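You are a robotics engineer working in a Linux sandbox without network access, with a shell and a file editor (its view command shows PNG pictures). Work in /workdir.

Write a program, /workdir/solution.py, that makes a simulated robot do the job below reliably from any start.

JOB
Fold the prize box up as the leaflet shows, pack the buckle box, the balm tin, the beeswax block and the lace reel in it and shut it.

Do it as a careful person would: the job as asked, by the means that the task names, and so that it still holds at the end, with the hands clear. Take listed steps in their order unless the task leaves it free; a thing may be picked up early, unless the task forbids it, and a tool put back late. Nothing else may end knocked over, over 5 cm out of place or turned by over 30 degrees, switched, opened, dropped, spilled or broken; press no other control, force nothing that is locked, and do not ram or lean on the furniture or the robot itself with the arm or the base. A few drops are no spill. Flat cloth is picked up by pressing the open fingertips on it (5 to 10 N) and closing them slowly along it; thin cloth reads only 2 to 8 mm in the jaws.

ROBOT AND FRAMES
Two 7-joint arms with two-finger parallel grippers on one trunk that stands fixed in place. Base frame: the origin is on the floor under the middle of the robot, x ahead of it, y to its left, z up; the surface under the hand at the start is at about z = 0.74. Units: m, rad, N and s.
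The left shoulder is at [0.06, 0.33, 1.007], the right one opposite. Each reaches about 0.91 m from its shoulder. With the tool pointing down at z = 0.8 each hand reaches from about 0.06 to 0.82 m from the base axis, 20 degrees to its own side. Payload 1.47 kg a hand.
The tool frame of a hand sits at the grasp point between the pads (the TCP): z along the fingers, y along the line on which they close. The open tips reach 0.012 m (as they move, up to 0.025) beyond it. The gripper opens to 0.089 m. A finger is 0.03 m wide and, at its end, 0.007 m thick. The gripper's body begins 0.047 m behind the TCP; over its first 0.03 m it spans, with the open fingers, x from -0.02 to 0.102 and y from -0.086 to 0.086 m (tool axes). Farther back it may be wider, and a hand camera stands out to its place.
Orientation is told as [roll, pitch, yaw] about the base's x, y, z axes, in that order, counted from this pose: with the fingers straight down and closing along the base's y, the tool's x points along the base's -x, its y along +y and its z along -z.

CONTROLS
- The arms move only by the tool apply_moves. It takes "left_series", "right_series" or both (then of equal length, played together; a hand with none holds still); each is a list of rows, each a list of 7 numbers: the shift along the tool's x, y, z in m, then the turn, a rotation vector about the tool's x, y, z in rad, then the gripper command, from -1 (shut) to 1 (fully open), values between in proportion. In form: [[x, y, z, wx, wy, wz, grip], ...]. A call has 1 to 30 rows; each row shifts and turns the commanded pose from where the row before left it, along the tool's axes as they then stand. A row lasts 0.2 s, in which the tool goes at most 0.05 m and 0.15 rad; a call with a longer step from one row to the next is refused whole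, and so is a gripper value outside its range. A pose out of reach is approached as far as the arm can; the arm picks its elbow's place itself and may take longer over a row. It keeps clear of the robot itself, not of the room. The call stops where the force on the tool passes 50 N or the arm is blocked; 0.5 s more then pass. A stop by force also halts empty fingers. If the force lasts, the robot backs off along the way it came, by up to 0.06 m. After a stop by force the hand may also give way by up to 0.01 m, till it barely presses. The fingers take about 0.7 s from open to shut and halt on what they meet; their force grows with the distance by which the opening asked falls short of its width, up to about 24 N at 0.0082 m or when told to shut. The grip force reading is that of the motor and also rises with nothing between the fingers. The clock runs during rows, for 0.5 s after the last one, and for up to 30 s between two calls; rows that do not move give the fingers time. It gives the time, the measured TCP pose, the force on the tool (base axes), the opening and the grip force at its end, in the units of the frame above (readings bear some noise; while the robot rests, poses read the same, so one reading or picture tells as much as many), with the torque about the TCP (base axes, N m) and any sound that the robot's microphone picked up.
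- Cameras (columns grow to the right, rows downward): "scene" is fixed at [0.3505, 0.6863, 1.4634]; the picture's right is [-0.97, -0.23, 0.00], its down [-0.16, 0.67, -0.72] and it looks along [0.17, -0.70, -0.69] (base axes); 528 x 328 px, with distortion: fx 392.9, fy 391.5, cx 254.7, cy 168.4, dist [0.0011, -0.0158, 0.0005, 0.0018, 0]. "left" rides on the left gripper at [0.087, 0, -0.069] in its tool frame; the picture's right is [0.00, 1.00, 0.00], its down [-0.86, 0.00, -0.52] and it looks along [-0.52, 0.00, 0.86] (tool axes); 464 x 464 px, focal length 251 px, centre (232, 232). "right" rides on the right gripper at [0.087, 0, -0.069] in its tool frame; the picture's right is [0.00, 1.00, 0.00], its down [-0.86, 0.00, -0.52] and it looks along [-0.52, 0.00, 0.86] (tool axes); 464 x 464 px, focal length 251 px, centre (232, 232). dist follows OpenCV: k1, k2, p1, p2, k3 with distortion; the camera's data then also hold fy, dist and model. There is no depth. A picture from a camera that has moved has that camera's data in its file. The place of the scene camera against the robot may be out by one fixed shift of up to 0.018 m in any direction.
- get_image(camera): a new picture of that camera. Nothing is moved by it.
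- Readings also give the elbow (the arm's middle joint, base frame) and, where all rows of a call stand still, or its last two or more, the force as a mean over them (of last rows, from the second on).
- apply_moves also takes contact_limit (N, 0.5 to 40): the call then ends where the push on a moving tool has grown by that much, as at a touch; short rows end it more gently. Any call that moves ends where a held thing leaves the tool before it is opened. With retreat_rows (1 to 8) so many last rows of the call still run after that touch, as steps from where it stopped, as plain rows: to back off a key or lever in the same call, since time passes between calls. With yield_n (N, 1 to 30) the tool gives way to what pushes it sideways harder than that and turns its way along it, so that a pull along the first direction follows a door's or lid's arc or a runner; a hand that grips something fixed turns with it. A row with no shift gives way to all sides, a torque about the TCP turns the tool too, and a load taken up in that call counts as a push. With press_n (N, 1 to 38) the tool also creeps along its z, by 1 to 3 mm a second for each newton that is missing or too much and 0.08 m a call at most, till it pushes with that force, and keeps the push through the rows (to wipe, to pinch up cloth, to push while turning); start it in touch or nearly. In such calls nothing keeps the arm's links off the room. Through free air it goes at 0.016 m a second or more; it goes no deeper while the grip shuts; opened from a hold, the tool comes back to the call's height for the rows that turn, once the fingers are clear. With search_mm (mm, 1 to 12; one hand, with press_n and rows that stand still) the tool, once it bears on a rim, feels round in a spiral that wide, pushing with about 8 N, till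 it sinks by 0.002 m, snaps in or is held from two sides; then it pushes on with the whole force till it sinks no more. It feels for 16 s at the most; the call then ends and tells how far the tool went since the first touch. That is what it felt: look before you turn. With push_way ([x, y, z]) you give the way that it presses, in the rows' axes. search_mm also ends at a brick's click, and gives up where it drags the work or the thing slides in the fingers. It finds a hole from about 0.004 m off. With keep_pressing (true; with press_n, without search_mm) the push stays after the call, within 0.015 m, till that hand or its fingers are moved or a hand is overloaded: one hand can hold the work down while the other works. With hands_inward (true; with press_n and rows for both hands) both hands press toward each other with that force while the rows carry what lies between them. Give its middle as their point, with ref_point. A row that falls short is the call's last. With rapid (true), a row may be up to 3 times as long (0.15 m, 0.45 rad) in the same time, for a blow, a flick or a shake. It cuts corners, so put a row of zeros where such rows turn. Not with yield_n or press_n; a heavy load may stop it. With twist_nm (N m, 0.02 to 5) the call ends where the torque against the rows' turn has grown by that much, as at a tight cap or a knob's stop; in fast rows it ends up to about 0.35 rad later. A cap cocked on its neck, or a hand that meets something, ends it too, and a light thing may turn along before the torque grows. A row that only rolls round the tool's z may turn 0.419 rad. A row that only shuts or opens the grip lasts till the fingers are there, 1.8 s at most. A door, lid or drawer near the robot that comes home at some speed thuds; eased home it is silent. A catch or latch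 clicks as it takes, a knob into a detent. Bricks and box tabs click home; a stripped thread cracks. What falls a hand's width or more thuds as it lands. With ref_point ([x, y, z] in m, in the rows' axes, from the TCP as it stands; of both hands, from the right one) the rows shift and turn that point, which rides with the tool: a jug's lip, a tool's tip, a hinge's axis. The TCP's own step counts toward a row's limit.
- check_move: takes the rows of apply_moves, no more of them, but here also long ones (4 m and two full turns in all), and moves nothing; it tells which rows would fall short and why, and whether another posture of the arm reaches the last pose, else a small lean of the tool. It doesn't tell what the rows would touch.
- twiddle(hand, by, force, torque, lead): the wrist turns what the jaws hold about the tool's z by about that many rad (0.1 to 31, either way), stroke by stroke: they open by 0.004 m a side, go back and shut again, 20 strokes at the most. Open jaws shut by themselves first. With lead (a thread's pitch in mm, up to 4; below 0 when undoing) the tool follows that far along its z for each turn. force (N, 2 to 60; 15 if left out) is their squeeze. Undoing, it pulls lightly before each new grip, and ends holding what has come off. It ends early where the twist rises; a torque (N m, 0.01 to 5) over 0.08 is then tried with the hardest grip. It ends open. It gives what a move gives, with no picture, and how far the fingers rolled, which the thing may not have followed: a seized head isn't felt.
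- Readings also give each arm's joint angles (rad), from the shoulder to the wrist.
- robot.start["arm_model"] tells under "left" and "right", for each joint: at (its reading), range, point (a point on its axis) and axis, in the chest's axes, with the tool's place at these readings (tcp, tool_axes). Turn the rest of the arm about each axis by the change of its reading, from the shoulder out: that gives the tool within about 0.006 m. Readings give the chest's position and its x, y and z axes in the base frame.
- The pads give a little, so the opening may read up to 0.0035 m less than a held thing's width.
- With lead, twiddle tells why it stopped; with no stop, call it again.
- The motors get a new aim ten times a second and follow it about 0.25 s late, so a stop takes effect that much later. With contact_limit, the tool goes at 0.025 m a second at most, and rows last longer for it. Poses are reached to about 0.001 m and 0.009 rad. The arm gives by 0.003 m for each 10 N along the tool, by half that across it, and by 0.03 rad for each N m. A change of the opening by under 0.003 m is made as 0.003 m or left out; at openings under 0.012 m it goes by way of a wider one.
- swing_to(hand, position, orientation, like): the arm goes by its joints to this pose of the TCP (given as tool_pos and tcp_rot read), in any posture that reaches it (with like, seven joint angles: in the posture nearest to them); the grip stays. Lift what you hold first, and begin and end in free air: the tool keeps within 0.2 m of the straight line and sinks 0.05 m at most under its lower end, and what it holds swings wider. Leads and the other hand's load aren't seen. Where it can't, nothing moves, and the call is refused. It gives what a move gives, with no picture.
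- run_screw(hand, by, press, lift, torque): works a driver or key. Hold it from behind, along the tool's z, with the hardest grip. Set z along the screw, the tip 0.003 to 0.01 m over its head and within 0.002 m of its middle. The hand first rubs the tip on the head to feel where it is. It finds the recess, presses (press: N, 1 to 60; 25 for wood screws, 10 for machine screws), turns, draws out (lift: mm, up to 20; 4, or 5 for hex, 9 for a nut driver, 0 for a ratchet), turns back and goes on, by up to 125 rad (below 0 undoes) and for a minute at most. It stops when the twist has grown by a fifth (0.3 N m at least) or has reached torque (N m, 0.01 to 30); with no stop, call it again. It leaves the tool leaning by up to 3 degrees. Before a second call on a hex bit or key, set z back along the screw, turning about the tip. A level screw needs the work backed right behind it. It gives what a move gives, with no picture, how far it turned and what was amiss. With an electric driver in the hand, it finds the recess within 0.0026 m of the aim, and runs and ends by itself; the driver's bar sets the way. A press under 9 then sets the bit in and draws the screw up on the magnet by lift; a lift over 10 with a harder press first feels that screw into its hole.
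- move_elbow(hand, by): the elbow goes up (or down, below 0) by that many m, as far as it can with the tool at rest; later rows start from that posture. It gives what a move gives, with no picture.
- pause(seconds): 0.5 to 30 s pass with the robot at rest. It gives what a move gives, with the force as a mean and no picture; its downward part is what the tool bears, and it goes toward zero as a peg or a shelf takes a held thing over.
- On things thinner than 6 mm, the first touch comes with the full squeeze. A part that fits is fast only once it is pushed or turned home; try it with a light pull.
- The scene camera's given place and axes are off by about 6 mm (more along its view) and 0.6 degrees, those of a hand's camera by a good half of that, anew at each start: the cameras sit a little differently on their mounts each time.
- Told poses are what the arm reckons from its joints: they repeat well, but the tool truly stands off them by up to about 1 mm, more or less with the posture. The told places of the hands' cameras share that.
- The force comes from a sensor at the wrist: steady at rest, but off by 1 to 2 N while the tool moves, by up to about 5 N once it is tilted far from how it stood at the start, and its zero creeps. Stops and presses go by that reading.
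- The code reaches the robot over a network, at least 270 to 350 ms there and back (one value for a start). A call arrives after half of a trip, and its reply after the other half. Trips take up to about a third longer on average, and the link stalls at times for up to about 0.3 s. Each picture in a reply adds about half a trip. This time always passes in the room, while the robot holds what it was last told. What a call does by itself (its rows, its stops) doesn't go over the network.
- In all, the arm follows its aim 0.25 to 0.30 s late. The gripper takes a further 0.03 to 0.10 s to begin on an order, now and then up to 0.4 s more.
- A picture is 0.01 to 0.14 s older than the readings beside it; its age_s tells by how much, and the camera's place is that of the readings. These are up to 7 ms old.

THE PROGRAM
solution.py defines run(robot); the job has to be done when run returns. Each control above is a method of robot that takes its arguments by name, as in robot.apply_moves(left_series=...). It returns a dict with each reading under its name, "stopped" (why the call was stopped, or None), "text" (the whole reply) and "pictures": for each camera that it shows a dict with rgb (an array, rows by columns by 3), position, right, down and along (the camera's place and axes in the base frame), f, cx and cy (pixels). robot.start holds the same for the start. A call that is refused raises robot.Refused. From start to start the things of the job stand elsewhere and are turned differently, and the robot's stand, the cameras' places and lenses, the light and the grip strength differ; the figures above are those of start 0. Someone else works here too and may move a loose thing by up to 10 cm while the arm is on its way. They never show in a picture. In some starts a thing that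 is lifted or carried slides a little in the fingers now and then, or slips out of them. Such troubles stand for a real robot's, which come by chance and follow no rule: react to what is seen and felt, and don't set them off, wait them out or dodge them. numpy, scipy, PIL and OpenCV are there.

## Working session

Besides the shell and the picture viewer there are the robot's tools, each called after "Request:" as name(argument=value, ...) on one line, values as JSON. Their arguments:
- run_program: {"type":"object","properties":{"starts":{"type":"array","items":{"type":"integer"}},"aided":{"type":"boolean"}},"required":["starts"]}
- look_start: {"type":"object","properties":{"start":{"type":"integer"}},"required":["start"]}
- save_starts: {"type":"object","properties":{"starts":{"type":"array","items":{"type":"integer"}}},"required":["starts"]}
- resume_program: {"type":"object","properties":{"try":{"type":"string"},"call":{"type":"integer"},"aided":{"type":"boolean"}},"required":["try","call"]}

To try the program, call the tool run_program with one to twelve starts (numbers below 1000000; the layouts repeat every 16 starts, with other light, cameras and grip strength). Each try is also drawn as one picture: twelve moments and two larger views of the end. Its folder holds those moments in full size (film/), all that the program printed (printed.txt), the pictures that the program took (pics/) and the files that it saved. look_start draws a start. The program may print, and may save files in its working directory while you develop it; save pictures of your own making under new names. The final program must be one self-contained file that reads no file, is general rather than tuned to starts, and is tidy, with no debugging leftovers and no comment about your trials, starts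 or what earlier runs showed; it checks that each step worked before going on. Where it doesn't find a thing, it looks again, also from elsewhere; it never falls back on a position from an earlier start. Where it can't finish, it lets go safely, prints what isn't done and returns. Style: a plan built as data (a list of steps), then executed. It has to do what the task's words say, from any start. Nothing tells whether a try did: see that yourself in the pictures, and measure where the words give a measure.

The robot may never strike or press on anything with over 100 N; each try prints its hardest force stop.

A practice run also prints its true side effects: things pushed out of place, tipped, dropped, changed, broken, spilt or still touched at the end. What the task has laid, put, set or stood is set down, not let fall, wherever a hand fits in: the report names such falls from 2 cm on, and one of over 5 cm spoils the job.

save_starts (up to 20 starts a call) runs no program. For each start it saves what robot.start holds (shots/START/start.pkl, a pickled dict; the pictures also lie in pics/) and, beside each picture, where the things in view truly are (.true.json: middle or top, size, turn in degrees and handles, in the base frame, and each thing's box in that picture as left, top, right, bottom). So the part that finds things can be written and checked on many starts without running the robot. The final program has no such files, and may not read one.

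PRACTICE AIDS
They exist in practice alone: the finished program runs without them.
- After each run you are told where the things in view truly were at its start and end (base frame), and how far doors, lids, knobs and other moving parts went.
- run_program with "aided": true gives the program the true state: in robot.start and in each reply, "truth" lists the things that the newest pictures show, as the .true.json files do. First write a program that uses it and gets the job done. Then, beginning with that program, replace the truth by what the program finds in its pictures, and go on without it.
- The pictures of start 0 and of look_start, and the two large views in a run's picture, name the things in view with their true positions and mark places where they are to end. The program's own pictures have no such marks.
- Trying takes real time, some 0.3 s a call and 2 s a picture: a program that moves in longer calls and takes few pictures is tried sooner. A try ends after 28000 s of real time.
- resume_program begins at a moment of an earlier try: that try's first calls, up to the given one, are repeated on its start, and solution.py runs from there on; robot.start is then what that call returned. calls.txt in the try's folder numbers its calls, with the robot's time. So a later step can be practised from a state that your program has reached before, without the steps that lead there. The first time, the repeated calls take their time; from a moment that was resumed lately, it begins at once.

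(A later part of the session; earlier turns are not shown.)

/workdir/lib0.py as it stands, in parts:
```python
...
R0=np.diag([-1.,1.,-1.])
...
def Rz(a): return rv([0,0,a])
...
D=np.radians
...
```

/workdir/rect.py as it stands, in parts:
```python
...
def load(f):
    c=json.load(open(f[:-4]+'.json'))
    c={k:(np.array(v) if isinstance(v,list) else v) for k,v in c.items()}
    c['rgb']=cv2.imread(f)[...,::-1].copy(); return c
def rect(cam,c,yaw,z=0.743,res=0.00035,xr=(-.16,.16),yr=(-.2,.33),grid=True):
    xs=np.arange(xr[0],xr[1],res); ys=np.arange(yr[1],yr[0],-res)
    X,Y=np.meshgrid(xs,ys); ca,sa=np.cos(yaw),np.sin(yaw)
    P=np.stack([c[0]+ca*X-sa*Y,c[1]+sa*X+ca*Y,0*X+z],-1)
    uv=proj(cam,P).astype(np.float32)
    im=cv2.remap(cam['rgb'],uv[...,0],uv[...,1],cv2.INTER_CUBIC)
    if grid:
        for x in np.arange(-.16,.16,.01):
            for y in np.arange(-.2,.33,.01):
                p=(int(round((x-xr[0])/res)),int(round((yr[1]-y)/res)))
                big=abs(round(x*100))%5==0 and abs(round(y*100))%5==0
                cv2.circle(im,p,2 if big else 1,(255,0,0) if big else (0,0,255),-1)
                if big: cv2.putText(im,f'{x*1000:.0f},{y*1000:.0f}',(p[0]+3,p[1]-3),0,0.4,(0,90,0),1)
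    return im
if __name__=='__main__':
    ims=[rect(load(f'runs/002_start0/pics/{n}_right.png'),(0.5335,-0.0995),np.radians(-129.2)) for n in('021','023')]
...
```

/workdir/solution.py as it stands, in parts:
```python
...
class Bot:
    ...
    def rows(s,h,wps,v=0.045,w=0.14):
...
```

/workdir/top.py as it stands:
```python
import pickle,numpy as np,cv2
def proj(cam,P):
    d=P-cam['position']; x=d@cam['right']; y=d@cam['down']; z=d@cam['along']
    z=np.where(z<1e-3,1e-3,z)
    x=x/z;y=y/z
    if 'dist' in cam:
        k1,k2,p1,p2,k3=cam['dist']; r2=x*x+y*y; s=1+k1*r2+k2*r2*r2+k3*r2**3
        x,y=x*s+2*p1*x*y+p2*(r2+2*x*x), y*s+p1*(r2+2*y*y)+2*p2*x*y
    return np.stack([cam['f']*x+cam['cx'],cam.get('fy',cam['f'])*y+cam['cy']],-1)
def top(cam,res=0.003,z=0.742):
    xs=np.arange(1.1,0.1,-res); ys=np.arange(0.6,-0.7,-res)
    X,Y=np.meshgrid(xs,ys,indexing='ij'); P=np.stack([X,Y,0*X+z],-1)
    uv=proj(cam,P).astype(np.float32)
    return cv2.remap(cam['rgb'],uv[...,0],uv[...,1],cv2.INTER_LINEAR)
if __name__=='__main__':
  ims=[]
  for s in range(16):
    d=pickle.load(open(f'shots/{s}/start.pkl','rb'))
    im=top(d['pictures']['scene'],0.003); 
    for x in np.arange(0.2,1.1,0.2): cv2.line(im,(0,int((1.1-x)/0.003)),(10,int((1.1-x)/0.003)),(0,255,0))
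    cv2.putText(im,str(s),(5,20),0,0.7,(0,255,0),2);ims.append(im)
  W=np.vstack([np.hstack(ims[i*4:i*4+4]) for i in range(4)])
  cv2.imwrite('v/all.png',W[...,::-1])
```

View /workdir/v/m.png

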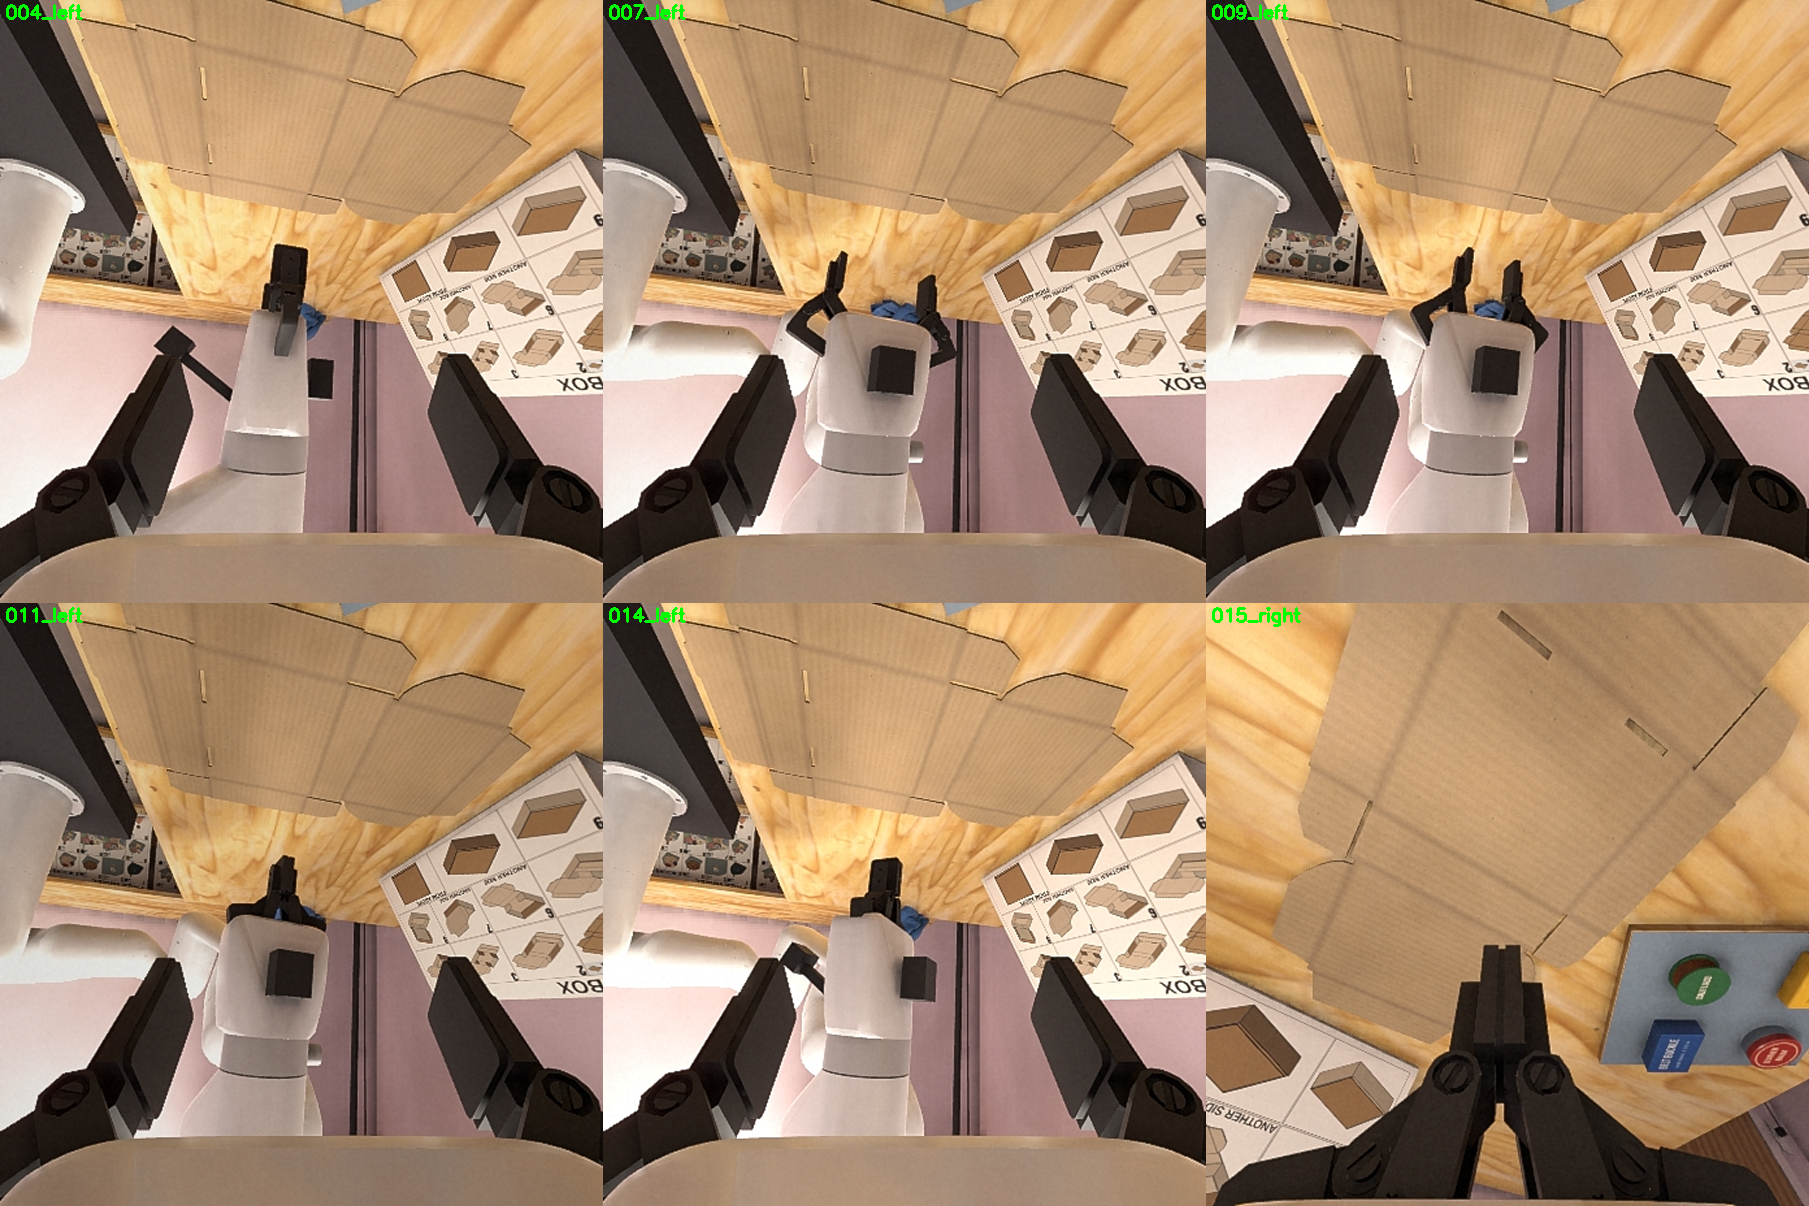

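```bash
cd /workdir; cat > handshape.py <<'E'
from rect import *
from lib0 import *
def plane(cam,o,a,b,ar,br,res=0.0005):
    A,B=np.meshgrid(np.arange(*ar,res),np.arange(*br,res))
    P=o+A[...,None]*a+B[...,None]*b
    uv=proj(cam,P).astype(np.float32); im=cv2.remap(cam['rgb'],uv[...,0],uv[...,1],cv2.INTER_CUBIC)
    im=(255*(im/255.)**0.6).astype(np.uint8)
    for x in np.arange(-.3,.3,.01):
        for y in np.arange(-.3,.3,.01):
            p=(int(round((x-ar[0])/res)),int(round((y-br[0])/res))); big=abs(round(x*100))%5==0 and abs(round(y*100))%5==0
            cv2.circle(im,p,2 if big else 1,(255,0,0) if big else (0,0,255),-1)
            if big: cv2.putText(im,f'{x*1000:.0f},{y*1000:.0f}',(p[0]+3,p[1]-3),0,0.4,(0,150,0),1)
    return im
if __name__=='__main__':
  o=np.array([0.45,-0.12,0.93]); ims=[]
  R=R0; ims.append(plane(load('runs/003_start11/pics/004_left.png'),o,R[:,0],R[:,2],(-.11,.12),(-.25,.04),0.0004))
  R=Rz(D(77.5))@R0
  for n in('007','011'): ims.append(plane(load(f'runs/003_start11/pics/{n}_left.png'),o,R[:,1],R[:,2],(-.11,.12),(-.25,.04),0.0004))
  cv2.imwrite('v/m.png',np.hstack(ims)[...,::-1])
E
python3 handshape.py
```

```text
(no output)
```

View /workdir/v/m.png

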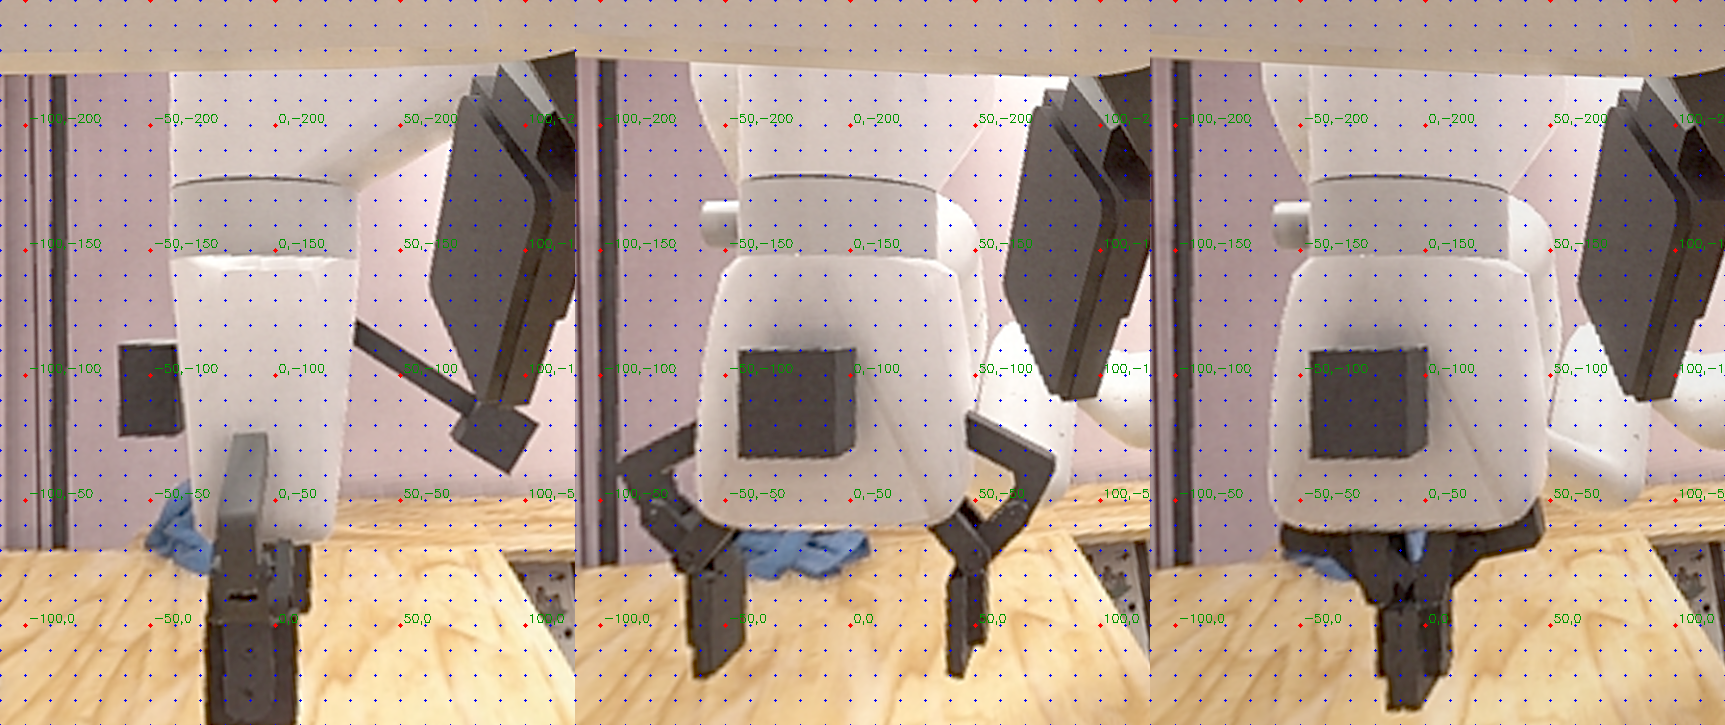

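```bash
cd /workdir; cat > lib1.py <<'E'
import numpy as np, cv2, pickle, time
from scipy.spatial.transform import Rotation as Rot
np.set_printoptions(suppress=True,linewidth=200)
R0=np.diag([-1.,1.,-1.])
def rpy2R(r): return Rot.from_euler('xyz',r).as_matrix()@R0
def R2rpy(R): return Rot.from_matrix(R@R0).as_euler('xyz')
def rv(v): return Rot.from_rotvec(v).as_matrix()
D=np.radians
def Rz(a): return rv([0,0,D(a)])
def Ry(a): return rv([0,D(a),0])
def Rx(a): return rv([D(a),0,0])
def A(*a): return np.array(a,float)
def tipz(g): return float(np.interp(g,[-1,-.5,0,.5,1],[.0245,.0250,.0233,.0193,.0121]))
SH={'prize box':'box','prize box right side':'RS','prize box left side':'LS','prize box right front ear':'RFE','prize box left front ear':'LFE','prize box right back ear':'RBE','prize box left back ear':'LBE','prize box front wall':'FW','prize box wall top':'WT','prize box inner wall':'IW','prize box back wall':'BW','prize box lid':'LID','prize box lid flap':'FL','prize box right lid wing':'RW','prize box left lid wing':'LW'}
class Bot:
    def __init__(s,robot):
        s.r=robot; s.last=robot.start; s.p={}; s.R={}; s.g={}; s.log=[]
        for h in('left','right'):
            s.sync(h); w=s.last[h+'_width']; s.g[h]=-1. if w<0.004 else float(np.clip(w/0.0887*2-1,-1,1))
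    def sync(s,h):
        s.p[h]=np.array(s.last[h+'_tool_pos']); s.R[h]=rpy2R(s.last[h+'_tcp_rot'])
    def T(s,n):
        for t in s.last.get('truth',[]):
            if t['name']==n: return t
    def frame(s,c,yaw):
        s.c=A(c[0],c[1],0.74); s.B=Rz(yaw)
    def tframe(s):
        t=s.T('prize box'); s.frame(t['centre'],t['yaw'])
    def W(s,p): return s.c+s.B@A(*p)/1000
    def P(s,p,R,g=-1,pt=(0,0,0)):
        """box-frame mm position of the finger tip (+pt mm, tool axes); R in box axes"""
        Rw=s.B@R
        return (s.W(p)-Rw@(A(0,0,tipz(g))+A(*pt)/1000),Rw,g)
    def tip(s,h):
        R=rpy2R(s.last[h+'_tcp_rot']); p=A(*s.last[h+'_tool_pos'])+R[:,2]*tipz(s.g[h])
        return np.round(s.B.T@(p-s.c)*1000,1)
    def angles(s):
        o=''
        for t in s.last.get('truth',[]):
            if t['name']=='prize box': o=f"box {t['centre']} {t['yaw']} tilt {t.get('tilt')} "+o
            elif t['name'] in SH: o+=f" {SH[t['name']]}={t['now']:.0f}"
        return o
    def go(s,left=None,right=None,v=0.045,w=0.14,tag='',**kw):
        W={h:x for h,x in(('left',left),('right',right)) if x is not None}
        N=max(len(x) for x in W.values()); rows={h:[] for h in W}; cur={h:(s.p[h],s.R[h],s.g[h]) for h in W}
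        for k in range(N):
            seg={};n=1
            for h,x in W.items():
                p,R,g=cur[h]; wp=x[k] if k<len(x) else (None,None,None)
                p1=np.array(wp[0],float) if wp[0] is not None else p; R1=wp[1] if wp[1] is not None else R; g1=wp[2] if len(wp)>2 and wp[2] is not None else g
                r=Rot.from_matrix(R.T@R1).as_rotvec(); seg[h]=(p,R,p1,r,g1); cur[h]=(p1,R1,g1)
                n=max(n,int(np.ceil(max(np.linalg.norm(p1-p)/v,np.linalg.norm(r)/w)-1e-6)))
            for h,(p,R,p1,r,g1) in seg.items():
                for i in range(n): rows[h].append([float(q) for q in(*((R@rv(r*i/n)).T@(p1-p)/n),*(r/n),g1)])
        n=len(next(iter(rows.values()))); notes=''
        for i in range(0,n,30):
            s.last=s.r.apply_moves(**{h+'_series':rows[h][i:i+30] for h in rows},**kw)
            s.log.append({k:v for k,v in s.last.items() if k!='pictures'})
            notes+=' | '.join(l for l in s.last['text'].split('\n') if not l.startswith(('left_','right_','clock','chest','left joints','right joints')))
            if s.last['stopped']: break
        o=f"{tag} t={s.last['clock']}"
        for h in W:
            p,R,g=cur[h]; s.g[h]=g
            e=np.array(s.last[h+'_tool_pos'])-p; er=np.degrees(Rot.from_matrix(R.T@rpy2R(s.last[h+'_tcp_rot'])).magnitude())
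            o+=f" {h[0].upper()} tip{s.tip(h)} e{np.linalg.norm(e)*1000:.1f}/{er:.1f} F{np.round(s.B.T@s.last[h+'_ft_force'],1)} w{s.last[h+'_width']*1000:.0f}"
            if s.last['stopped'] or np.linalg.norm(e)>0.012 or er>4 or 'press_n' in kw: s.sync(h)
            else: s.p[h],s.R[h]=p,R
        print(o,'\n       ',s.angles(),notes[:300])
        return s.last
    def pic(s,c): 
        s.last=s.r.get_image(camera=c); print('   pic',c,s.angles()); return s.last['pictures'][c]
    def save(s): pickle.dump(s.log,open('log.pkl','wb'))
def TR(cam,tilt=0,to=0):
    """tool rotation in box axes: camera side at heading cam (deg), hand leaning by tilt toward heading `to`"""
    return rv(D(tilt)*A(-np.sin(D(to)),np.cos(D(to)),0))@Rz(cam-180)@R0
E
cat > e3.py <<'E'
def run(robot):
    b=Bot(robot); b.tframe(); P=b.P
    RL=TR(-90,25,180); RR=TR(-90)
    b.go(left=[P((-50,0,150),RL),P((-50,0,15),RL)],right=[P((160,0,150),RR),P((152,0,10),RR)])
    b.pic('scene')
    b.go(left=[P((-50,0,0),RL)],v=0.002,contact_limit=3)
    b.go(left=[(None,None)]*3,press_n=15,push_way=list(b.R['left'].T@A(0,0,-1)),keep_pressing=True)
    b.go(right=[P((152,0,-3),RR)],v=0.002,contact_limit=2)
    z=b.tip('right')[2]
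    b.go(right=[P((152,0,z+0.5),RR)],v=0.002)
    b.go(right=[P((140,0,z+0.5),RR)],v=0.001,contact_limit=3)
    x=b.tip('right')[0]
    b.go(right=[P((x-1,0,z+0.5),RR)],v=0.001)
    r=x-7-1-91.5
    for a in(5,10,20,30,45,60):
        b.go(right=[P((91.5+7+r*np.cos(D(a)),0,z+0.5+r*np.sin(D(a))),RR)],v=0.003,tag=str(a))
    b.pic('scene')
    b.save()
E
cat lib1.py e3.py > solution.py; cat > last.sh <<'E'
R=$(ls -d runs/* | tail -${1:-1} | head -1); echo $R; cat $R/printed.txt
E
```

```text
(no output)
```

Request:
run_program(starts=[11], aided=true)

```text
start 11: the program ran to its end; ended at 25 s after 15 calls; force stops 0; side effects: prize box is still touched; picture: runs/004_start11/film.png
truly, at the start (base frame, m): prize box middle [0.411, -0.125, 0.741], turned -90.0 degrees; buckle box middle [0.55, 0.165, 0.762], turned -147.0 degrees; prize box inside top [0.412, -0.125, 0.743], turned -90.0 degrees; balm tin middle [0.491, 0.258, 0.762], turned -147.0 degrees; beeswax block middle [0.406, 0.204, 0.761], turned -147.0 degrees; lace reel middle [0.466, 0.111, 0.762], turned -147.0 degrees; prize box back wall middle [0.512, -0.124, 0.741], turned to -0.0 degrees (shut 90.0, open 0.0); prize box left back ear middle [0.511, -0.008, 0.741], turned to 0.0 degrees (shut 90.0, open 0.0); prize box left side middle [0.41, -0.009, 0.741], turned to 0.0 degrees (shut 90.0, open 0.0); prize box lid middle [0.608, -0.124, 0.741], turned to 0.0 degrees (shut 90.0, open 0.0); prize box right back ear middle [0.512, -0.24, 0.741], turned to 0.0 degrees (shut 90.0, open 0.0); prize box right side middle [0.411, -0.241, 0.741], turned to 0.0 degrees (shut 90.0, open 0.0); prize box left lid wing middle [0.611, -0.018, 0.741], turned to 0.0 degrees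 (shut 90.0, open 0.0); prize box front wall middle [0.309, -0.125, 0.741], turned to -0.0 degrees (shut 90.0, open 0.0); prize box right lid wing middle [0.611, -0.23, 0.741], turned to 0.0 degrees (shut 90.0, open 0.0); small prize board middle [0.481, 0.18, 0.746], turned -147.0 degrees
truly, at the end (base frame, m): prize box middle [0.411, -0.125, 0.741], turned -90.0 degrees; buckle box middle [0.55, 0.165, 0.762], turned -147.0 degrees; prize box inside top [0.413, -0.125, 0.743], turned -90.0 degrees; balm tin middle [0.491, 0.258, 0.762], turned -147.0 degrees; beeswax block middle [0.406, 0.204, 0.761], turned -147.0 degrees; lace reel middle [0.466, 0.111, 0.762], turned -147.0 degrees; prize box left side middle [0.411, -0.009, 0.741], turned to 0.0 degrees (shut 90.0, open 0.0); prize box right side middle [0.411, -0.242, 0.741], turned to -0.0 degrees (shut 90.0, open 0.0); prize box left back ear middle [0.512, -0.009, 0.741], turned to 0.0 degrees (shut 90.0, open 0.0); prize box right front ear middle [0.309, -0.242, 0.742], turned to 0.0 degrees (shut 90.0, open 0.0); prize box right back ear middle [0.512, -0.241, 0.742], turned to 0.0 degrees (shut 90.0, open 0.0); prize box back wall middle [0.512, -0.125, 0.741], turned to 0.0 degrees (shut 90.0, open 0.0); prize box left front ear middle [0.309, -0.01, 0.742], turned to 0.0 degrees (shut 90.0, open 0.0); prize box front wall middle [0.31, -0.126, 0.742], turned to 0.0 degrees (shut 90.0, open 0.0); prize box wall top middle [0.282, -0.126, 0.742], turned to -0.0 degrees (shut 90.0, open 0.0); prize box inner wall middle [0.255, -0.126, 0.742], turned to -0.0 degrees (shut 90.0, open 0.0)
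truly, parts that move: prize box back wall turns from 90 (shut) to 0 (open) degrees: -0 at the start, -0 to -0 on the way, 0 at the end; prize box left back ear turns from 90 (shut) to 0 (open) degrees: 0 at the start, 0 to 0 on the way, 0 at the end; prize box left side turns from 90 (shut) to 0 (open) degrees: 0 at the start, 0 to 0 on the way, 0 at the end; prize box lid turns from 90 (shut) to 0 (open) degrees: 0 at the start, 0 to 0 on the way, 0 at the end; prize box right back ear turns from 90 (shut) to 0 (open) degrees: 0 at the start, 0 to 0 on the way, 0 at the end; prize box right side turns from 90 (shut) to 0 (open) degrees: 0 at the start, 0 to 0 on the way, -0 at the end; prize box left lid wing turns from 90 (shut) to 0 (open) degrees: 0 at the start, 0 to 0 on the way, 0 at the end; prize box front wall turns from 90 (shut) to 0 (open) degrees: -0 at the start, -0 to -0 on the way, 0 at the end
0 FW=0 WT=-0 IW=-0 stopped in row 7 (left hand): the force on the tool changed by as much as was asked; the commanded pose now lies on the row's line, as far along as the tool got
 t=7.5 L tip[-49.5   0.9   3.3] e1.6/0.4 F[-4.5 -2.9 15. ] w0 
        box [0.411, -0.125, 0.741] -90.0 tilt 0  RS=0 LS=0 RFE=0 RBE=0 LBE=0 BW=0 LFE=0 FW=0 WT=-0 IW=-0 
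 t=9.8 R tip[152.2  -0.9   0.5] e3.6/0.2 F[-0.2 -0.1  0.3] w0 
        box [0.411, -0.125, 0.741] -90.0 tilt 0  RS=0 LS=0 RFE=0 RBE=0 LBE=0 BW=0 LFE=0 FW=0 WT=-0 IW=-0 stopped in row 7 (right hand): the force on the tool changed by as much as was asked; the commanded pose now lies on the row's line, as far along as the tool got
 t=10.9 R tip[151.9   0.5   0.6] e0.6/0.2 F[-0.2 -0.1 -0.1] w0 
        box [0.411, -0.125, 0.741] -90.0 tilt 0  RS=0 LS=0 RBE=0 RFE=0 LBE=0 BW=0 LFE=0 FW=0 WT=-0 IW=-0 
 t=13.5 R tip[145.9   0.8   2.6] e6.2/0.3 F[-0.3 -0.6  3.7] w0 
        box [0.411, -0.125, 0.741] -90.0 tilt 0  RS=-0 LS=0 RBE=0 RFE=0 LBE=0 BW=0 LFE=0 FW=0 WT=-0 IW=-0 stopped in row 8 (right hand): the force on the tool changed by as much as was asked; the commanded pose now lies on the row's line, as far along as the tool got
 t=15.0 R tip[145.8   0.8   2.3] e1.8/0.4 F[ 1.6 -0.2  6. ] w0 
        box [0.411, -0.125, 0.741] -90.0 tilt 0  RS=-0 LS=0 RBE=0 RFE=0 LBE=0 BW=0 LFE=0 FW=0 WT=-0 IW=-0 
5 t=16.3 R tip[145.6  -0.8   3.3] e2.1/0.4 F[ 0.1 -0.   0.5] w0 
        box [0.411, -0.125, 0.741] -90.0 tilt 0  RS=-0 LS=0 RFE=0 RBE=0 LBE=0 BW=0 LFE=0 FW=0 WT=-0 IW=-0 
10 t=17.6 R tip[144.6  -0.7   7.5] e1.7/0.4 F[-0.  -0.2 -0.2] w0 
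        box [0.411, -0.125, 0.741] -90.0 tilt 0  RS=-0 LS=0 RFE=0 RBE=0 LBE=0 BW=0 LFE=0 FW=0 WT=-0 IW=-0 
20 t=19.1 R tip[142.7  -0.6  14.6] e2.4/0.4 F[-0.2  0.  -0.1] w0 
        box [0.411, -0.125, 0.741] -90.0 tilt 0  RS=-0 LS=0 RFE=0 RBE=0 LBE=0 BW=0 LFE=0 FW=0 WT=-0 IW=-0 
30 t=20.6 R tip[139.2   0.   22.6] e1.7/0.4 F[-0.2  0.   0.1] w0 
        box [0.411, -0.125, 0.741] -90.0 tilt 0  RS=-0 LS=0 RFE=0 RBE=0 LBE=0 BW=0 LFE=0 FW=0 WT=-0 IW=-0 
45 t=22.6 R tip[132.2  -1.   31.7] e2.5/0.4 F[ 0.2 -0.1 -0.2] w0 
        box [0.411, -0.125, 0.741] -90.0 tilt 0  RS=-0 LS=0 RFE=0 RBE=0 LBE=0 BW=0 LFE=0 FW=0 WT=-0 IW=-0 
60 t=24.5 R tip[122.2  -0.1  39.3] e2.0/0.4 F[-0.1  0.   0. ] w0 
        box [0.411, -0.125, 0.741] -90.0 tilt 0  LS=0 RS=-0 LBE=0 RFE=0 RBE=0 BW=0 LFE=0 FW=0 WT=-0 IW=-0 
   pic scene box [0.411, -0.125, 0.741] -90.0 tilt 0  LS=0 RS=-0 LBE=0 RFE=0 RBE=0 BW=0 LFE=0 FW=0 WT=-0 IW=-0
```

```bash
cd /workdir; sh last.sh
```

```text
runs/004_start11
 t=3.1 L tip[-49.8  -0.4  15.3] e0.6/0.1 F[-0.  -0.4 -0.1] w0 R tip[153.1   0.5   9.3] e1.4/0.2 F[-0.  -0.4  0.2] w0 
        box [0.411, -0.125, 0.741] -90.0 tilt 0  RS=0 LS=0 RBE=0 RFE=-0 LBE=0 LFE=-0 FW=-0 BW=-0 WT=-0 IW=-0 
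   pic scene box [0.411, -0.125, 0.741] -90.0 tilt 0  RS=0 LS=0 RFE=-0 RBE=0 LBE=0 LFE=-0 BW=-0 FW=-0 WT=-0 IW=-0
 t=6.0 L tip[-49.9   0.4   4.8] e4.8/0.0 F[-0.1  0.   0.7] w0 
        box [0.411, -0.125, 0.741] -90.0 tilt 0  RS=0 LS=0 RFE=0 RBE=0 LBE=0 BW=0 LFE=0 FW=0 WT=-0 IW=-0 stopped in row 7 (left hand): the force on the tool changed by as much as was asked; the commanded pose now lies on the row's line, as far along as the tool got
 t=7.5 L tip[-49.5   0.9   3.3] e1.6/0.4 F[-4.5 -2.9 15. ] w0 
        box [0.411, -0.125, 0.741] -90.0 tilt 0  RS=0 LS=0 RFE=0 RBE=0 LBE=0 BW=0 LFE=0 FW=0 WT=-0 IW=-0 
 t=9.8 R tip[152.2  -0.9   0.5] e3.6/0.2 F[-0.2 -0.1  0.3] w0 
        box [0.411, -0.125, 0.741] -90.0 tilt 0  RS=0 LS=0 RFE=0 RBE=0 LBE=0 BW=0 LFE=0 FW=0 WT=-0 IW=-0 stopped in row 7 (right hand): the force on the tool changed by as much as was asked; the commanded pose now lies on the row's line, as far along as the tool got
 t=10.9 R tip[151.9   0.5   0.6] e0.6/0.2 F[-0.2 -0.1 -0.1] w0 
        box [0.411, -0.125, 0.741] -90.0 tilt 0  RS=0 LS=0 RBE=0 RFE=0 LBE=0 BW=0 LFE=0 FW=0 WT=-0 IW=-0 
 t=13.5 R tip[145.9   0.8   2.6] e6.2/0.3 F[-0.3 -0.6  3.7] w0 
        box [0.411, -0.125, 0.741] -90.0 tilt 0  RS=-0 LS=0 RBE=0 RFE=0 LBE=0 BW=0 LFE=0 FW=0 WT=-0 IW=-0 stopped in row 8 (right hand): the force on the tool changed by as much as was asked; the commanded pose now lies on the row's line, as far along as the tool got
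 t=15.0 R tip[145.8   0.8   2.3] e1.8/0.4 F[ 1.6 -0.2  6. ] w0 
        box [0.411, -0.125, 0.741] -90.0 tilt 0  RS=-0 LS=0 RBE=0 RFE=0 LBE=0 BW=0 LFE=0 FW=0 WT=-0 IW=-0 
5 t=16.3 R tip[145.6  -0.8   3.3] e2.1/0.4 F[ 0.1 -0.   0.5] w0 
        box [0.411, -0.125, 0.741] -90.0 tilt 0  RS=-0 LS=0 RFE=0 RBE=0 LBE=0 BW=0 LFE=0 FW=0 WT=-0 IW=-0 
10 t=17.6 R tip[144.6  -0.7   7.5] e1.7/0.4 F[-0.  -0.2 -0.2] w0 
        box [0.411, -0.125, 0.741] -90.0 tilt 0  RS=-0 LS=0 RFE=0 RBE=0 LBE=0 BW=0 LFE=0 FW=0 WT=-0 IW=-0 
20 t=19.1 R tip[142.7  -0.6  14.6] e2.4/0.4 F[-0.2  0.  -0.1] w0 
        box [0.411, -0.125, 0.741] -90.0 tilt 0  RS=-0 LS=0 RFE=0 RBE=0 LBE=0 BW=0 LFE=0 FW=0 WT=-0 IW=-0 
30 t=20.6 R tip[139.2   0.   22.6] e1.7/0.4 F[-0.2  0.   0.1] w0 
        box [0.411, -0.125, 0.741] -90.0 tilt 0  RS=-0 LS=0 RFE=0 RBE=0 LBE=0 BW=0 LFE=0 FW=0 WT=-0 IW=-0 
45 t=22.6 R tip[132.2  -1.   31.7] e2.5/0.4 F[ 0.2 -0.1 -0.2] w0 
        box [0.411, -0.125, 0.741] -90.0 tilt 0  RS=-0 LS=0 RFE=0 RBE=0 LBE=0 BW=0 LFE=0 FW=0 WT=-0 IW=-0 
60 t=24.5 R tip[122.2  -0.1  39.3] e2.0/0.4 F[-0.1  0.   0. ] w0 
        box [0.411, -0.125, 0.741] -90.0 tilt 0  LS=0 RS=-0 LBE=0 RFE=0 RBE=0 BW=0 LFE=0 FW=0 WT=-0 IW=-0 
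   pic scene box [0.411, -0.125, 0.741] -90.0 tilt 0  LS=0 RS=-0 LBE=0 RFE=0 RBE=0 BW=0 LFE=0 FW=0 WT=-0 IW=-0
```

```bash
cd /workdir; cat > e3.py <<'E'
def run(robot):
    b=Bot(robot); b.tframe(); P=b.P
    RL=TR(-90,30,180); RR=TR(-90,12,0); g=0.2; pt=(0,-0.0887*1000*(g+1)/4,0)
    Q=lambda x,z:P((x,0,z),RR,g,pt)
    b.go(left=[P((-65,0,150),RL),P((-65,0,12),RL)],right=[Q(160,150),Q(145,8)])
    b.go(left=[P((-65,0,0),RL)],v=0.002,contact_limit=3)
    b.go(left=[(None,None)]*3,press_n=15,push_way=list(b.R['left'].T@A(0,0,-1)),keep_pressing=True)
    b.go(right=[Q(145,-3)],v=0.002,contact_limit=2)
    b.pt=pt
    z=b.tip('right')[2]; print(z)
    z=z-26.6*np.sin(D(12))
    b.go(right=[Q(145,z+0.3)],v=0.002)
    b.go(right=[Q(135,z+0.3)],v=0.001,contact_limit=3)
    x=b.tip('right')[0]+26.6*np.cos(D(12)); print(x,z)
    b.go(right=[Q(x-1,z+0.3)],v=0.001)
    r=x-1-91.5
    for a in(5,10,20,30,45,60):
        if a>=20: r-=1.5
        b.go(right=[Q(91.5+r*np.cos(D(a)),z+0.3+r*np.sin(D(a)))],v=0.003,tag=str(a))
    b.pic('scene')
    b.save()
E
cat lib1.py e3.py > solution.py
```

```text
(no output)
```

Request:
run_program(starts=[11], aided=true)

```text
start 11: the program ran to its end; ended at 23 s after 14 calls; force stops 0; side effects: prize box is still touched; picture: runs/005_start11/film.png
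truly, at the start (base frame, m): prize box middle [0.411, -0.125, 0.741], turned -90.0 degrees; buckle box middle [0.55, 0.165, 0.762], turned -147.0 degrees; prize box inside top [0.412, -0.125, 0.743], turned -90.0 degrees; balm tin middle [0.491, 0.258, 0.762], turned -147.0 degrees; beeswax block middle [0.406, 0.204, 0.761], turned -147.0 degrees; lace reel middle [0.466, 0.111, 0.762], turned -147.0 degrees; prize box back wall middle [0.512, -0.124, 0.741], turned to -0.0 degrees (shut 90.0, open 0.0); prize box left back ear middle [0.511, -0.008, 0.741], turned to 0.0 degrees (shut 90.0, open 0.0); prize box left side middle [0.41, -0.009, 0.741], turned to 0.0 degrees (shut 90.0, open 0.0); prize box lid middle [0.608, -0.124, 0.741], turned to 0.0 degrees (shut 90.0, open 0.0); prize box right back ear middle [0.512, -0.24, 0.741], turned to 0.0 degrees (shut 90.0, open 0.0); prize box right side middle [0.411, -0.241, 0.741], turned to 0.0 degrees (shut 90.0, open 0.0); prize box left lid wing middle [0.611, -0.018, 0.741], turned to 0.0 degrees (shut 90.0, open 0.0); prize box front wall middle [0.309, -0.125, 0.741], turned to -0.0 degrees (shut 90.0, open 0.0); prize box right lid wing middle [0.611, -0.23, 0.741], turned to 0.0 degrees (shut 90.0, open 0.0); small prize board middle [0.481, 0.18, 0.746], turned -147.0 degrees
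truly, at the end (base frame, m): prize box middle [0.411, -0.126, 0.741], turned -90.0 degrees; buckle box middle [0.55, 0.165, 0.762], turned -147.0 degrees; prize box inside top [0.413, -0.126, 0.743], turned -90.0 degrees; balm tin middle [0.491, 0.258, 0.762], turned -147.0 degrees; beeswax block middle [0.406, 0.204, 0.761], turned -147.0 degrees; lace reel middle [0.466, 0.111, 0.762], turned -147.0 degrees; prize box left side middle [0.411, -0.01, 0.741], turned to 0.0 degrees (shut 90.0, open 0.0); prize box right side middle [0.411, -0.242, 0.741], turned to -0.0 degrees (shut 90.0, open 0.0); prize box left back ear middle [0.512, -0.01, 0.741], turned to 0.0 degrees (shut 90.0, open 0.0); prize box left front ear middle [0.309, -0.01, 0.742], turned to 0.0 degrees (shut 90.0, open 0.0); prize box right front ear middle [0.309, -0.242, 0.742], turned to 0.0 degrees (shut 90.0, open 0.0); prize box right back ear middle [0.512, -0.242, 0.742], turned to 0.0 degrees (shut 90.0, open 0.0); prize box front wall middle [0.31, -0.126, 0.742], turned to 0.0 degrees (shut 90.0, open 0.0); prize box back wall middle [0.513, -0.126, 0.741], turned to 0.0 degrees (shut 90.0, open 0.0); prize box wall top middle [0.282, -0.126, 0.742], turned to -0.0 degrees (shut 90.0, open 0.0); prize box inner wall middle [0.255, -0.126, 0.742], turned to -0.0 degrees (shut 90.0, open 0.0)
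truly, parts that move: prize box back wall turns from 90 (shut) to 0 (open) degrees: -0 at the start, -0 to -0 on the way, 0 at the end; prize box left back ear turns from 90 (shut) to 0 (open) degrees: 0 at the start, 0 to 0 on the way, 0 at the end; prize box left side turns from 90 (shut) to 0 (open) degrees: 0 at the start, 0 to 0 on the way, 0 at the end; prize box lid turns from 90 (shut) to 0 (open) degrees: 0 at the start, 0 to 0 on the way, 0 at the end; prize box right back ear turns from 90 (shut) to 0 (open) degrees: 0 at the start, 0 to 0 on the way, 0 at the end; prize box right side turns from 90 (shut) to 0 (open) degrees: 0 at the start, 0 to 0 on the way, -0 at the end; prize box left lid wing turns from 90 (shut) to 0 (open) degrees: 0 at the start, 0 to 0 on the way, 0 at the end; prize box front wall turns from 90 (shut) to 0 (open) degrees: -0 at the start, -0 to -0 on the way, 0 at the end
nd): the force on the tool changed by as much as was asked; the commanded pose now lies on the row's line, as far along as the tool got
 t=6.8 L tip[-64.6  -0.    3.8] e1.3/0.3 F[-4.6 -3.5 14.4] w0 
        box [0.411, -0.125, 0.741] -90.0 tilt 0  RS=0 LS=0 RFE=0 RBE=0 LBE=0 LFE=0 FW=0 BW=0 WT=-0 IW=-0 
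 t=8.8 R tip[118.7  -0.5   7.7] e5.2/0.2 F[-0.2 -0.4  1.1] w53 
        box [0.411, -0.125, 0.741] -90.0 tilt 0  RS=0 LS=0 RFE=0 RBE=0 LBE=0 LFE=0 FW=0 BW=0 WT=-0 IW=-0 stopped in row 5 (right hand): the force on the tool changed by as much as was asked; the commanded pose now lies on the row's line, as far along as the tool got
7.7
 t=9.9 R tip[119.4   0.1   7.7] e0.6/0.2 F[-0.3 -0.1  0.3] w53 
        box [0.411, -0.125, 0.741] -90.0 tilt 0  RS=0 LS=0 RFE=0 RBE=0 LBE=0 LFE=0 FW=0 BW=0 WT=-0 IW=-0 
 t=12.3 R tip[113.8   0.3   9.4] e5.0/0.2 F[-0.3 -0.5  2.6] w53 
        box [0.411, -0.125, 0.741] -90.0 tilt 0  RS=-0 LS=0 RBE=0 RFE=0 LBE=0 LFE=0 FW=0 BW=0 WT=-0 IW=-0 stopped in row 8 (right hand): the force on the tool changed by as much as was asked; the commanded pose now lies on the row's line, as far along as the tool got
139.81872617951922 2.169549024247601
 t=13.6 R tip[113.9   0.4   8.5] e1.1/0.3 F[ 3.1 -2.   7.3] w54 
        box [0.411, -0.126, 0.741] -90.0 tilt 0  RS=-0 LS=0 RBE=0 RFE=0 LBE=0 LFE=0 FW=0 BW=0 WT=-0 IW=-0 
5 t=14.9 R tip[112.6  -0.8  10.1] e2.2/0.3 F[-0.1 -0.1  0.1] w53 
        box [0.411, -0.126, 0.741] -90.0 tilt 0  RS=-0 LS=0 RFE=0 RBE=0 LBE=0 LFE=0 FW=0 BW=0 WT=-0 IW=-0 
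10 t=16.2 R tip[112.    0.2  14.3] e1.9/0.3 F[-0.1 -0.4  0.2] w53 
        box [0.411, -0.126, 0.741] -90.0 tilt 0  RS=-0 LS=0 RFE=0 RBE=0 LBE=0 LFE=0 FW=0 BW=0 WT=-0 IW=-0 
20 t=17.7 R tip[108.3  -0.7  21.9] e2.0/0.3 F[-0.  -0.3 -0.1] w53 
        box [0.411, -0.126, 0.741] -90.0 tilt 0  RS=-0 LS=0 RFE=0 LBE=0 RBE=0 LFE=0 FW=0 BW=0 WT=-0 IW=-0 
30 t=19.2 R tip[104.   -0.3  28.7] e1.6/0.3 F[-0.1 -0.2 -0.1] w53 
        box [0.411, -0.126, 0.741] -90.0 tilt 0  LS=0 RS=-0 LBE=0 LFE=0 RFE=0 RBE=0 FW=0 BW=0 WT=-0 IW=-0 
45 t=20.9 R tip[95.3 -0.3 36.7] e1.7/0.3 F[ 0.2 -0.2 -0.2] w53 
        box [0.411, -0.126, 0.741] -90.0 tilt 0  LS=0 RS=-0 LBE=0 LFE=0 RFE=0 RBE=0 FW=0 BW=0 WT=-0 IW=-0 
60 t=22.6 R tip[86.7 -0.5 42.4] e1.7/0.3 F[ 0.1 -0.2  0.1] w53 
        box [0.411, -0.126, 0.741] -90.0 tilt 0  LS=0 RS=-0 LBE=0 LFE=0 RFE=0 RBE=0 FW=0 BW=0 WT=-0 IW=-0 
   pic scene box [0.411, -0.126, 0.741] -90.0 tilt 0  LS=0 RS=-0 LBE=0 LFE=0 RFE=0 RBE=0 FW=0 BW=0 WT=-0 IW=-0
```

```bash
cd /workdir; sh last.sh | cut -c1-150
```

```text
runs/005_start11
 t=3.3 L tip[-64.6  -0.4  11.6] e0.7/0.2 F[-0.2  0.   0. ] w0 R tip[119.3  -0.2  13.2] e0.5/0.3 F[ 0.   0.  -0.1] w53 
        box [0.411, -0.125, 0.741] -90.0 tilt 0  RS=0 LS=0 RFE=-0 RBE=0 LBE=0 LFE=-0 FW=-0 BW=-0 WT=-0 IW=-0 
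 t=5.3 L tip[-64.9  -0.4   5.1] e5.1/0.2 F[-0.1 -0.2  1. ] w0 
        box [0.411, -0.125, 0.741] -90.0 tilt 0  RS=0 LS=0 RFE=0 RBE=0 LBE=0 LFE=0 FW=0 BW=0 WT=-0 IW=-0 stopped in row 6 (left hand): the force on th
 t=6.8 L tip[-64.6  -0.    3.8] e1.3/0.3 F[-4.6 -3.5 14.4] w0 
        box [0.411, -0.125, 0.741] -90.0 tilt 0  RS=0 LS=0 RFE=0 RBE=0 LBE=0 LFE=0 FW=0 BW=0 WT=-0 IW=-0 
 t=8.8 R tip[118.7  -0.5   7.7] e5.2/0.2 F[-0.2 -0.4  1.1] w53 
        box [0.411, -0.125, 0.741] -90.0 tilt 0  RS=0 LS=0 RFE=0 RBE=0 LBE=0 LFE=0 FW=0 BW=0 WT=-0 IW=-0 stopped in row 5 (right hand): the force on t
7.7
 t=9.9 R tip[119.4   0.1   7.7] e0.6/0.2 F[-0.3 -0.1  0.3] w53 
        box [0.411, -0.125, 0.741] -90.0 tilt 0  RS=0 LS=0 RFE=0 RBE=0 LBE=0 LFE=0 FW=0 BW=0 WT=-0 IW=-0 
 t=12.3 R tip[113.8   0.3   9.4] e5.0/0.2 F[-0.3 -0.5  2.6] w53 
        box [0.411, -0.125, 0.741] -90.0 tilt 0  RS=-0 LS=0 RBE=0 RFE=0 LBE=0 LFE=0 FW=0 BW=0 WT=-0 IW=-0 stopped in row 8 (right hand): the force on 
139.81872617951922 2.169549024247601
 t=13.6 R tip[113.9   0.4   8.5] e1.1/0.3 F[ 3.1 -2.   7.3] w54 
        box [0.411, -0.126, 0.741] -90.0 tilt 0  RS=-0 LS=0 RBE=0 RFE=0 LBE=0 LFE=0 FW=0 BW=0 WT=-0 IW=-0 
5 t=14.9 R tip[112.6  -0.8  10.1] e2.2/0.3 F[-0.1 -0.1  0.1] w53 
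        box [0.411, -0.126, 0.741] -90.0 tilt 0  RS=-0 LS=0 RFE=0 RBE=0 LBE=0 LFE=0 FW=0 BW=0 WT=-0 IW=-0 
10 t=16.2 R tip[112.    0.2  14.3] e1.9/0.3 F[-0.1 -0.4  0.2] w53 
        box [0.411, -0.126, 0.741] -90.0 tilt 0  RS=-0 LS=0 RFE=0 RBE=0 LBE=0 LFE=0 FW=0 BW=0 WT=-0 IW=-0 
20 t=17.7 R tip[108.3  -0.7  21.9] e2.0/0.3 F[-0.  -0.3 -0.1] w53 
        box [0.411, -0.126, 0.741] -90.0 tilt 0  RS=-0 LS=0 RFE=0 LBE=0 RBE=0 LFE=0 FW=0 BW=0 WT=-0 IW=-0 
30 t=19.2 R tip[104.   -0.3  28.7] e1.6/0.3 F[-0.1 -0.2 -0.1] w53 
        box [0.411, -0.126, 0.741] -90.0 tilt 0  LS=0 RS=-0 LBE=0 LFE=0 RFE=0 RBE=0 FW=0 BW=0 WT=-0 IW=-0 
45 t=20.9 R tip[95.3 -0.3 36.7] e1.7/0.3 F[ 0.2 -0.2 -0.2] w53 
        box [0.411, -0.126, 0.741] -90.0 tilt 0  LS=0 RS=-0 LBE=0 LFE=0 RFE=0 RBE=0 FW=0 BW=0 WT=-0 IW=-0 
60 t=22.6 R tip[86.7 -0.5 42.4] e1.7/0.3 F[ 0.1 -0.2  0.1] w53 
        box [0.411, -0.126, 0.741] -90.0 tilt 0  LS=0 RS=-0 LBE=0 LFE=0 RFE=0 RBE=0 FW=0 BW=0 WT=-0 IW=-0 
   pic scene box [0.411, -0.126, 0.741] -90.0 tilt 0  LS=0 RS=-0 LBE=0 LFE=0 RFE=0 RBE=0 FW=0 BW=0 WT=-0 IW=-0
```

```bash
cd /workdir; python3 - <<'E'
s=open('lib1.py').read()
s=s.replace("def go(s,left=None,right=None,v=0.045,w=0.14,tag='',**kw):","def go(s,left=None,right=None,v=0.045,w=0.14,tag='',q=False,**kw):")
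s=s.replace("        print(o,'\\n       ',s.angles(),notes[:300])","        notes=notes.replace('the force on the tool changed by as much as was asked; the commanded pose now lies on the row\\'s line, as far along as the tool got','touch')\n        if not q: print(o,s.angles(),notes[:300])")
s=s.replace("""o=f"box {t['centre']} {t['yaw']} tilt {t.get('tilt')} "+o""","""o=f"box{np.round(s.B.T@(A(*t['centre'])-s.c)*1000) if hasattr(s,'B') else t['centre']} {t['yaw']:.0f}/{t.get('tilt')} "+o""")
s=s.replace("elif t['name'] in SH: o+=","elif t['name'] in SH and abs(t['now'])>=1: o+=")
s=s.replace("for t in s.last.get('truth',[]):\n            if t['name']=='prize box'","for t in sorted(s.last.get('truth',[]),key=lambda t:list(SH).index(t['name']) if t['name'] in SH else 99):\n            if t['name']=='prize box'")
open('lib1.py','w').write(s)
E
cat > e3.py <<'E'
def run(robot):
    b=Bot(robot); b.tframe(); P=b.P
    RL=TR(-90,35,180)
    b.go(left=[P((-70,0,150),RL),P((-70,0,12),RL)],right=[P((160,0,150),TR(-90))])
    b.go(left=[P((-70,0,0),RL)],v=0.002,contact_limit=3)
    b.go(left=[(None,None)]*3,press_n=18,push_way=list(b.R['left'].T@A(0,0,-1)),keep_pressing=True)
    tests=[('pad3',TR(-90,3,0),1,(0,-44.4,0)),
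           ('padcorner',Ry(3)@TR(-90,30,-90)@np.eye(3),1,(15,-44.4,0)),
           ('side0',TR(180),-1,(15,0,0)),
           ('side-15',TR(180,-15,0),-1,(15,0,0)),
           ]
    tests[1]=('padcorner',Ry(4)@TR(-90,30,90),1,(-15,-44.4,0))
    tests[2]=('side0',TR(0),-1,(-15,0,0)); tests[3]=('side-15',TR(0,-12,0),-1,(-15,0,0))
    tests=[tests[0],tests[1]]+[('side0',TR(180),-1,(15,0,0))][:0]
    tests.append(('back0',TR(-90),-1,(0,7,0)))
    tests.append(('back-8',TR(-90,-8,0),-1,(0,7,0)))
    for name,RR,g,pt in tests:
        print('=====',name)
        Q=lambda x,z:P((x,0,z),RR,g,pt)
        def at():
            R=rpy2R(b.last['right_tcp_rot']); return b.tip('right')+b.B.T@R@A(*pt)
        b.go(right=[Q(146,30),Q(146,6)],q=True)
        b.go(right=[Q(146,-4)],v=0.002,contact_limit=2,q=True)
        z=at()[2]; print('down',np.round(at(),1))
        for x in np.arange(143,136,-1.):
            b.go(right=[Q(x,z-1.0)],v=0.001,q=True); F=b.B.T@b.last['right_ft_force']
            print('  ',x,np.round(at(),1),np.round(F,1),b.angles())
            if F[0]>7 or at()[2]>z+1.8: break
        r=x-91.5
        for a in(3,6,12,20):
            b.go(right=[Q(91.5+r*np.cos(D(a)),z+r*np.sin(D(a)))],v=0.002,tag=str(a))
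        if b.T('prize box right side')['now']>10: break
    b.pic('scene')
E
cat lib1.py e3.py > solution.py
```

```text
(no output)
```

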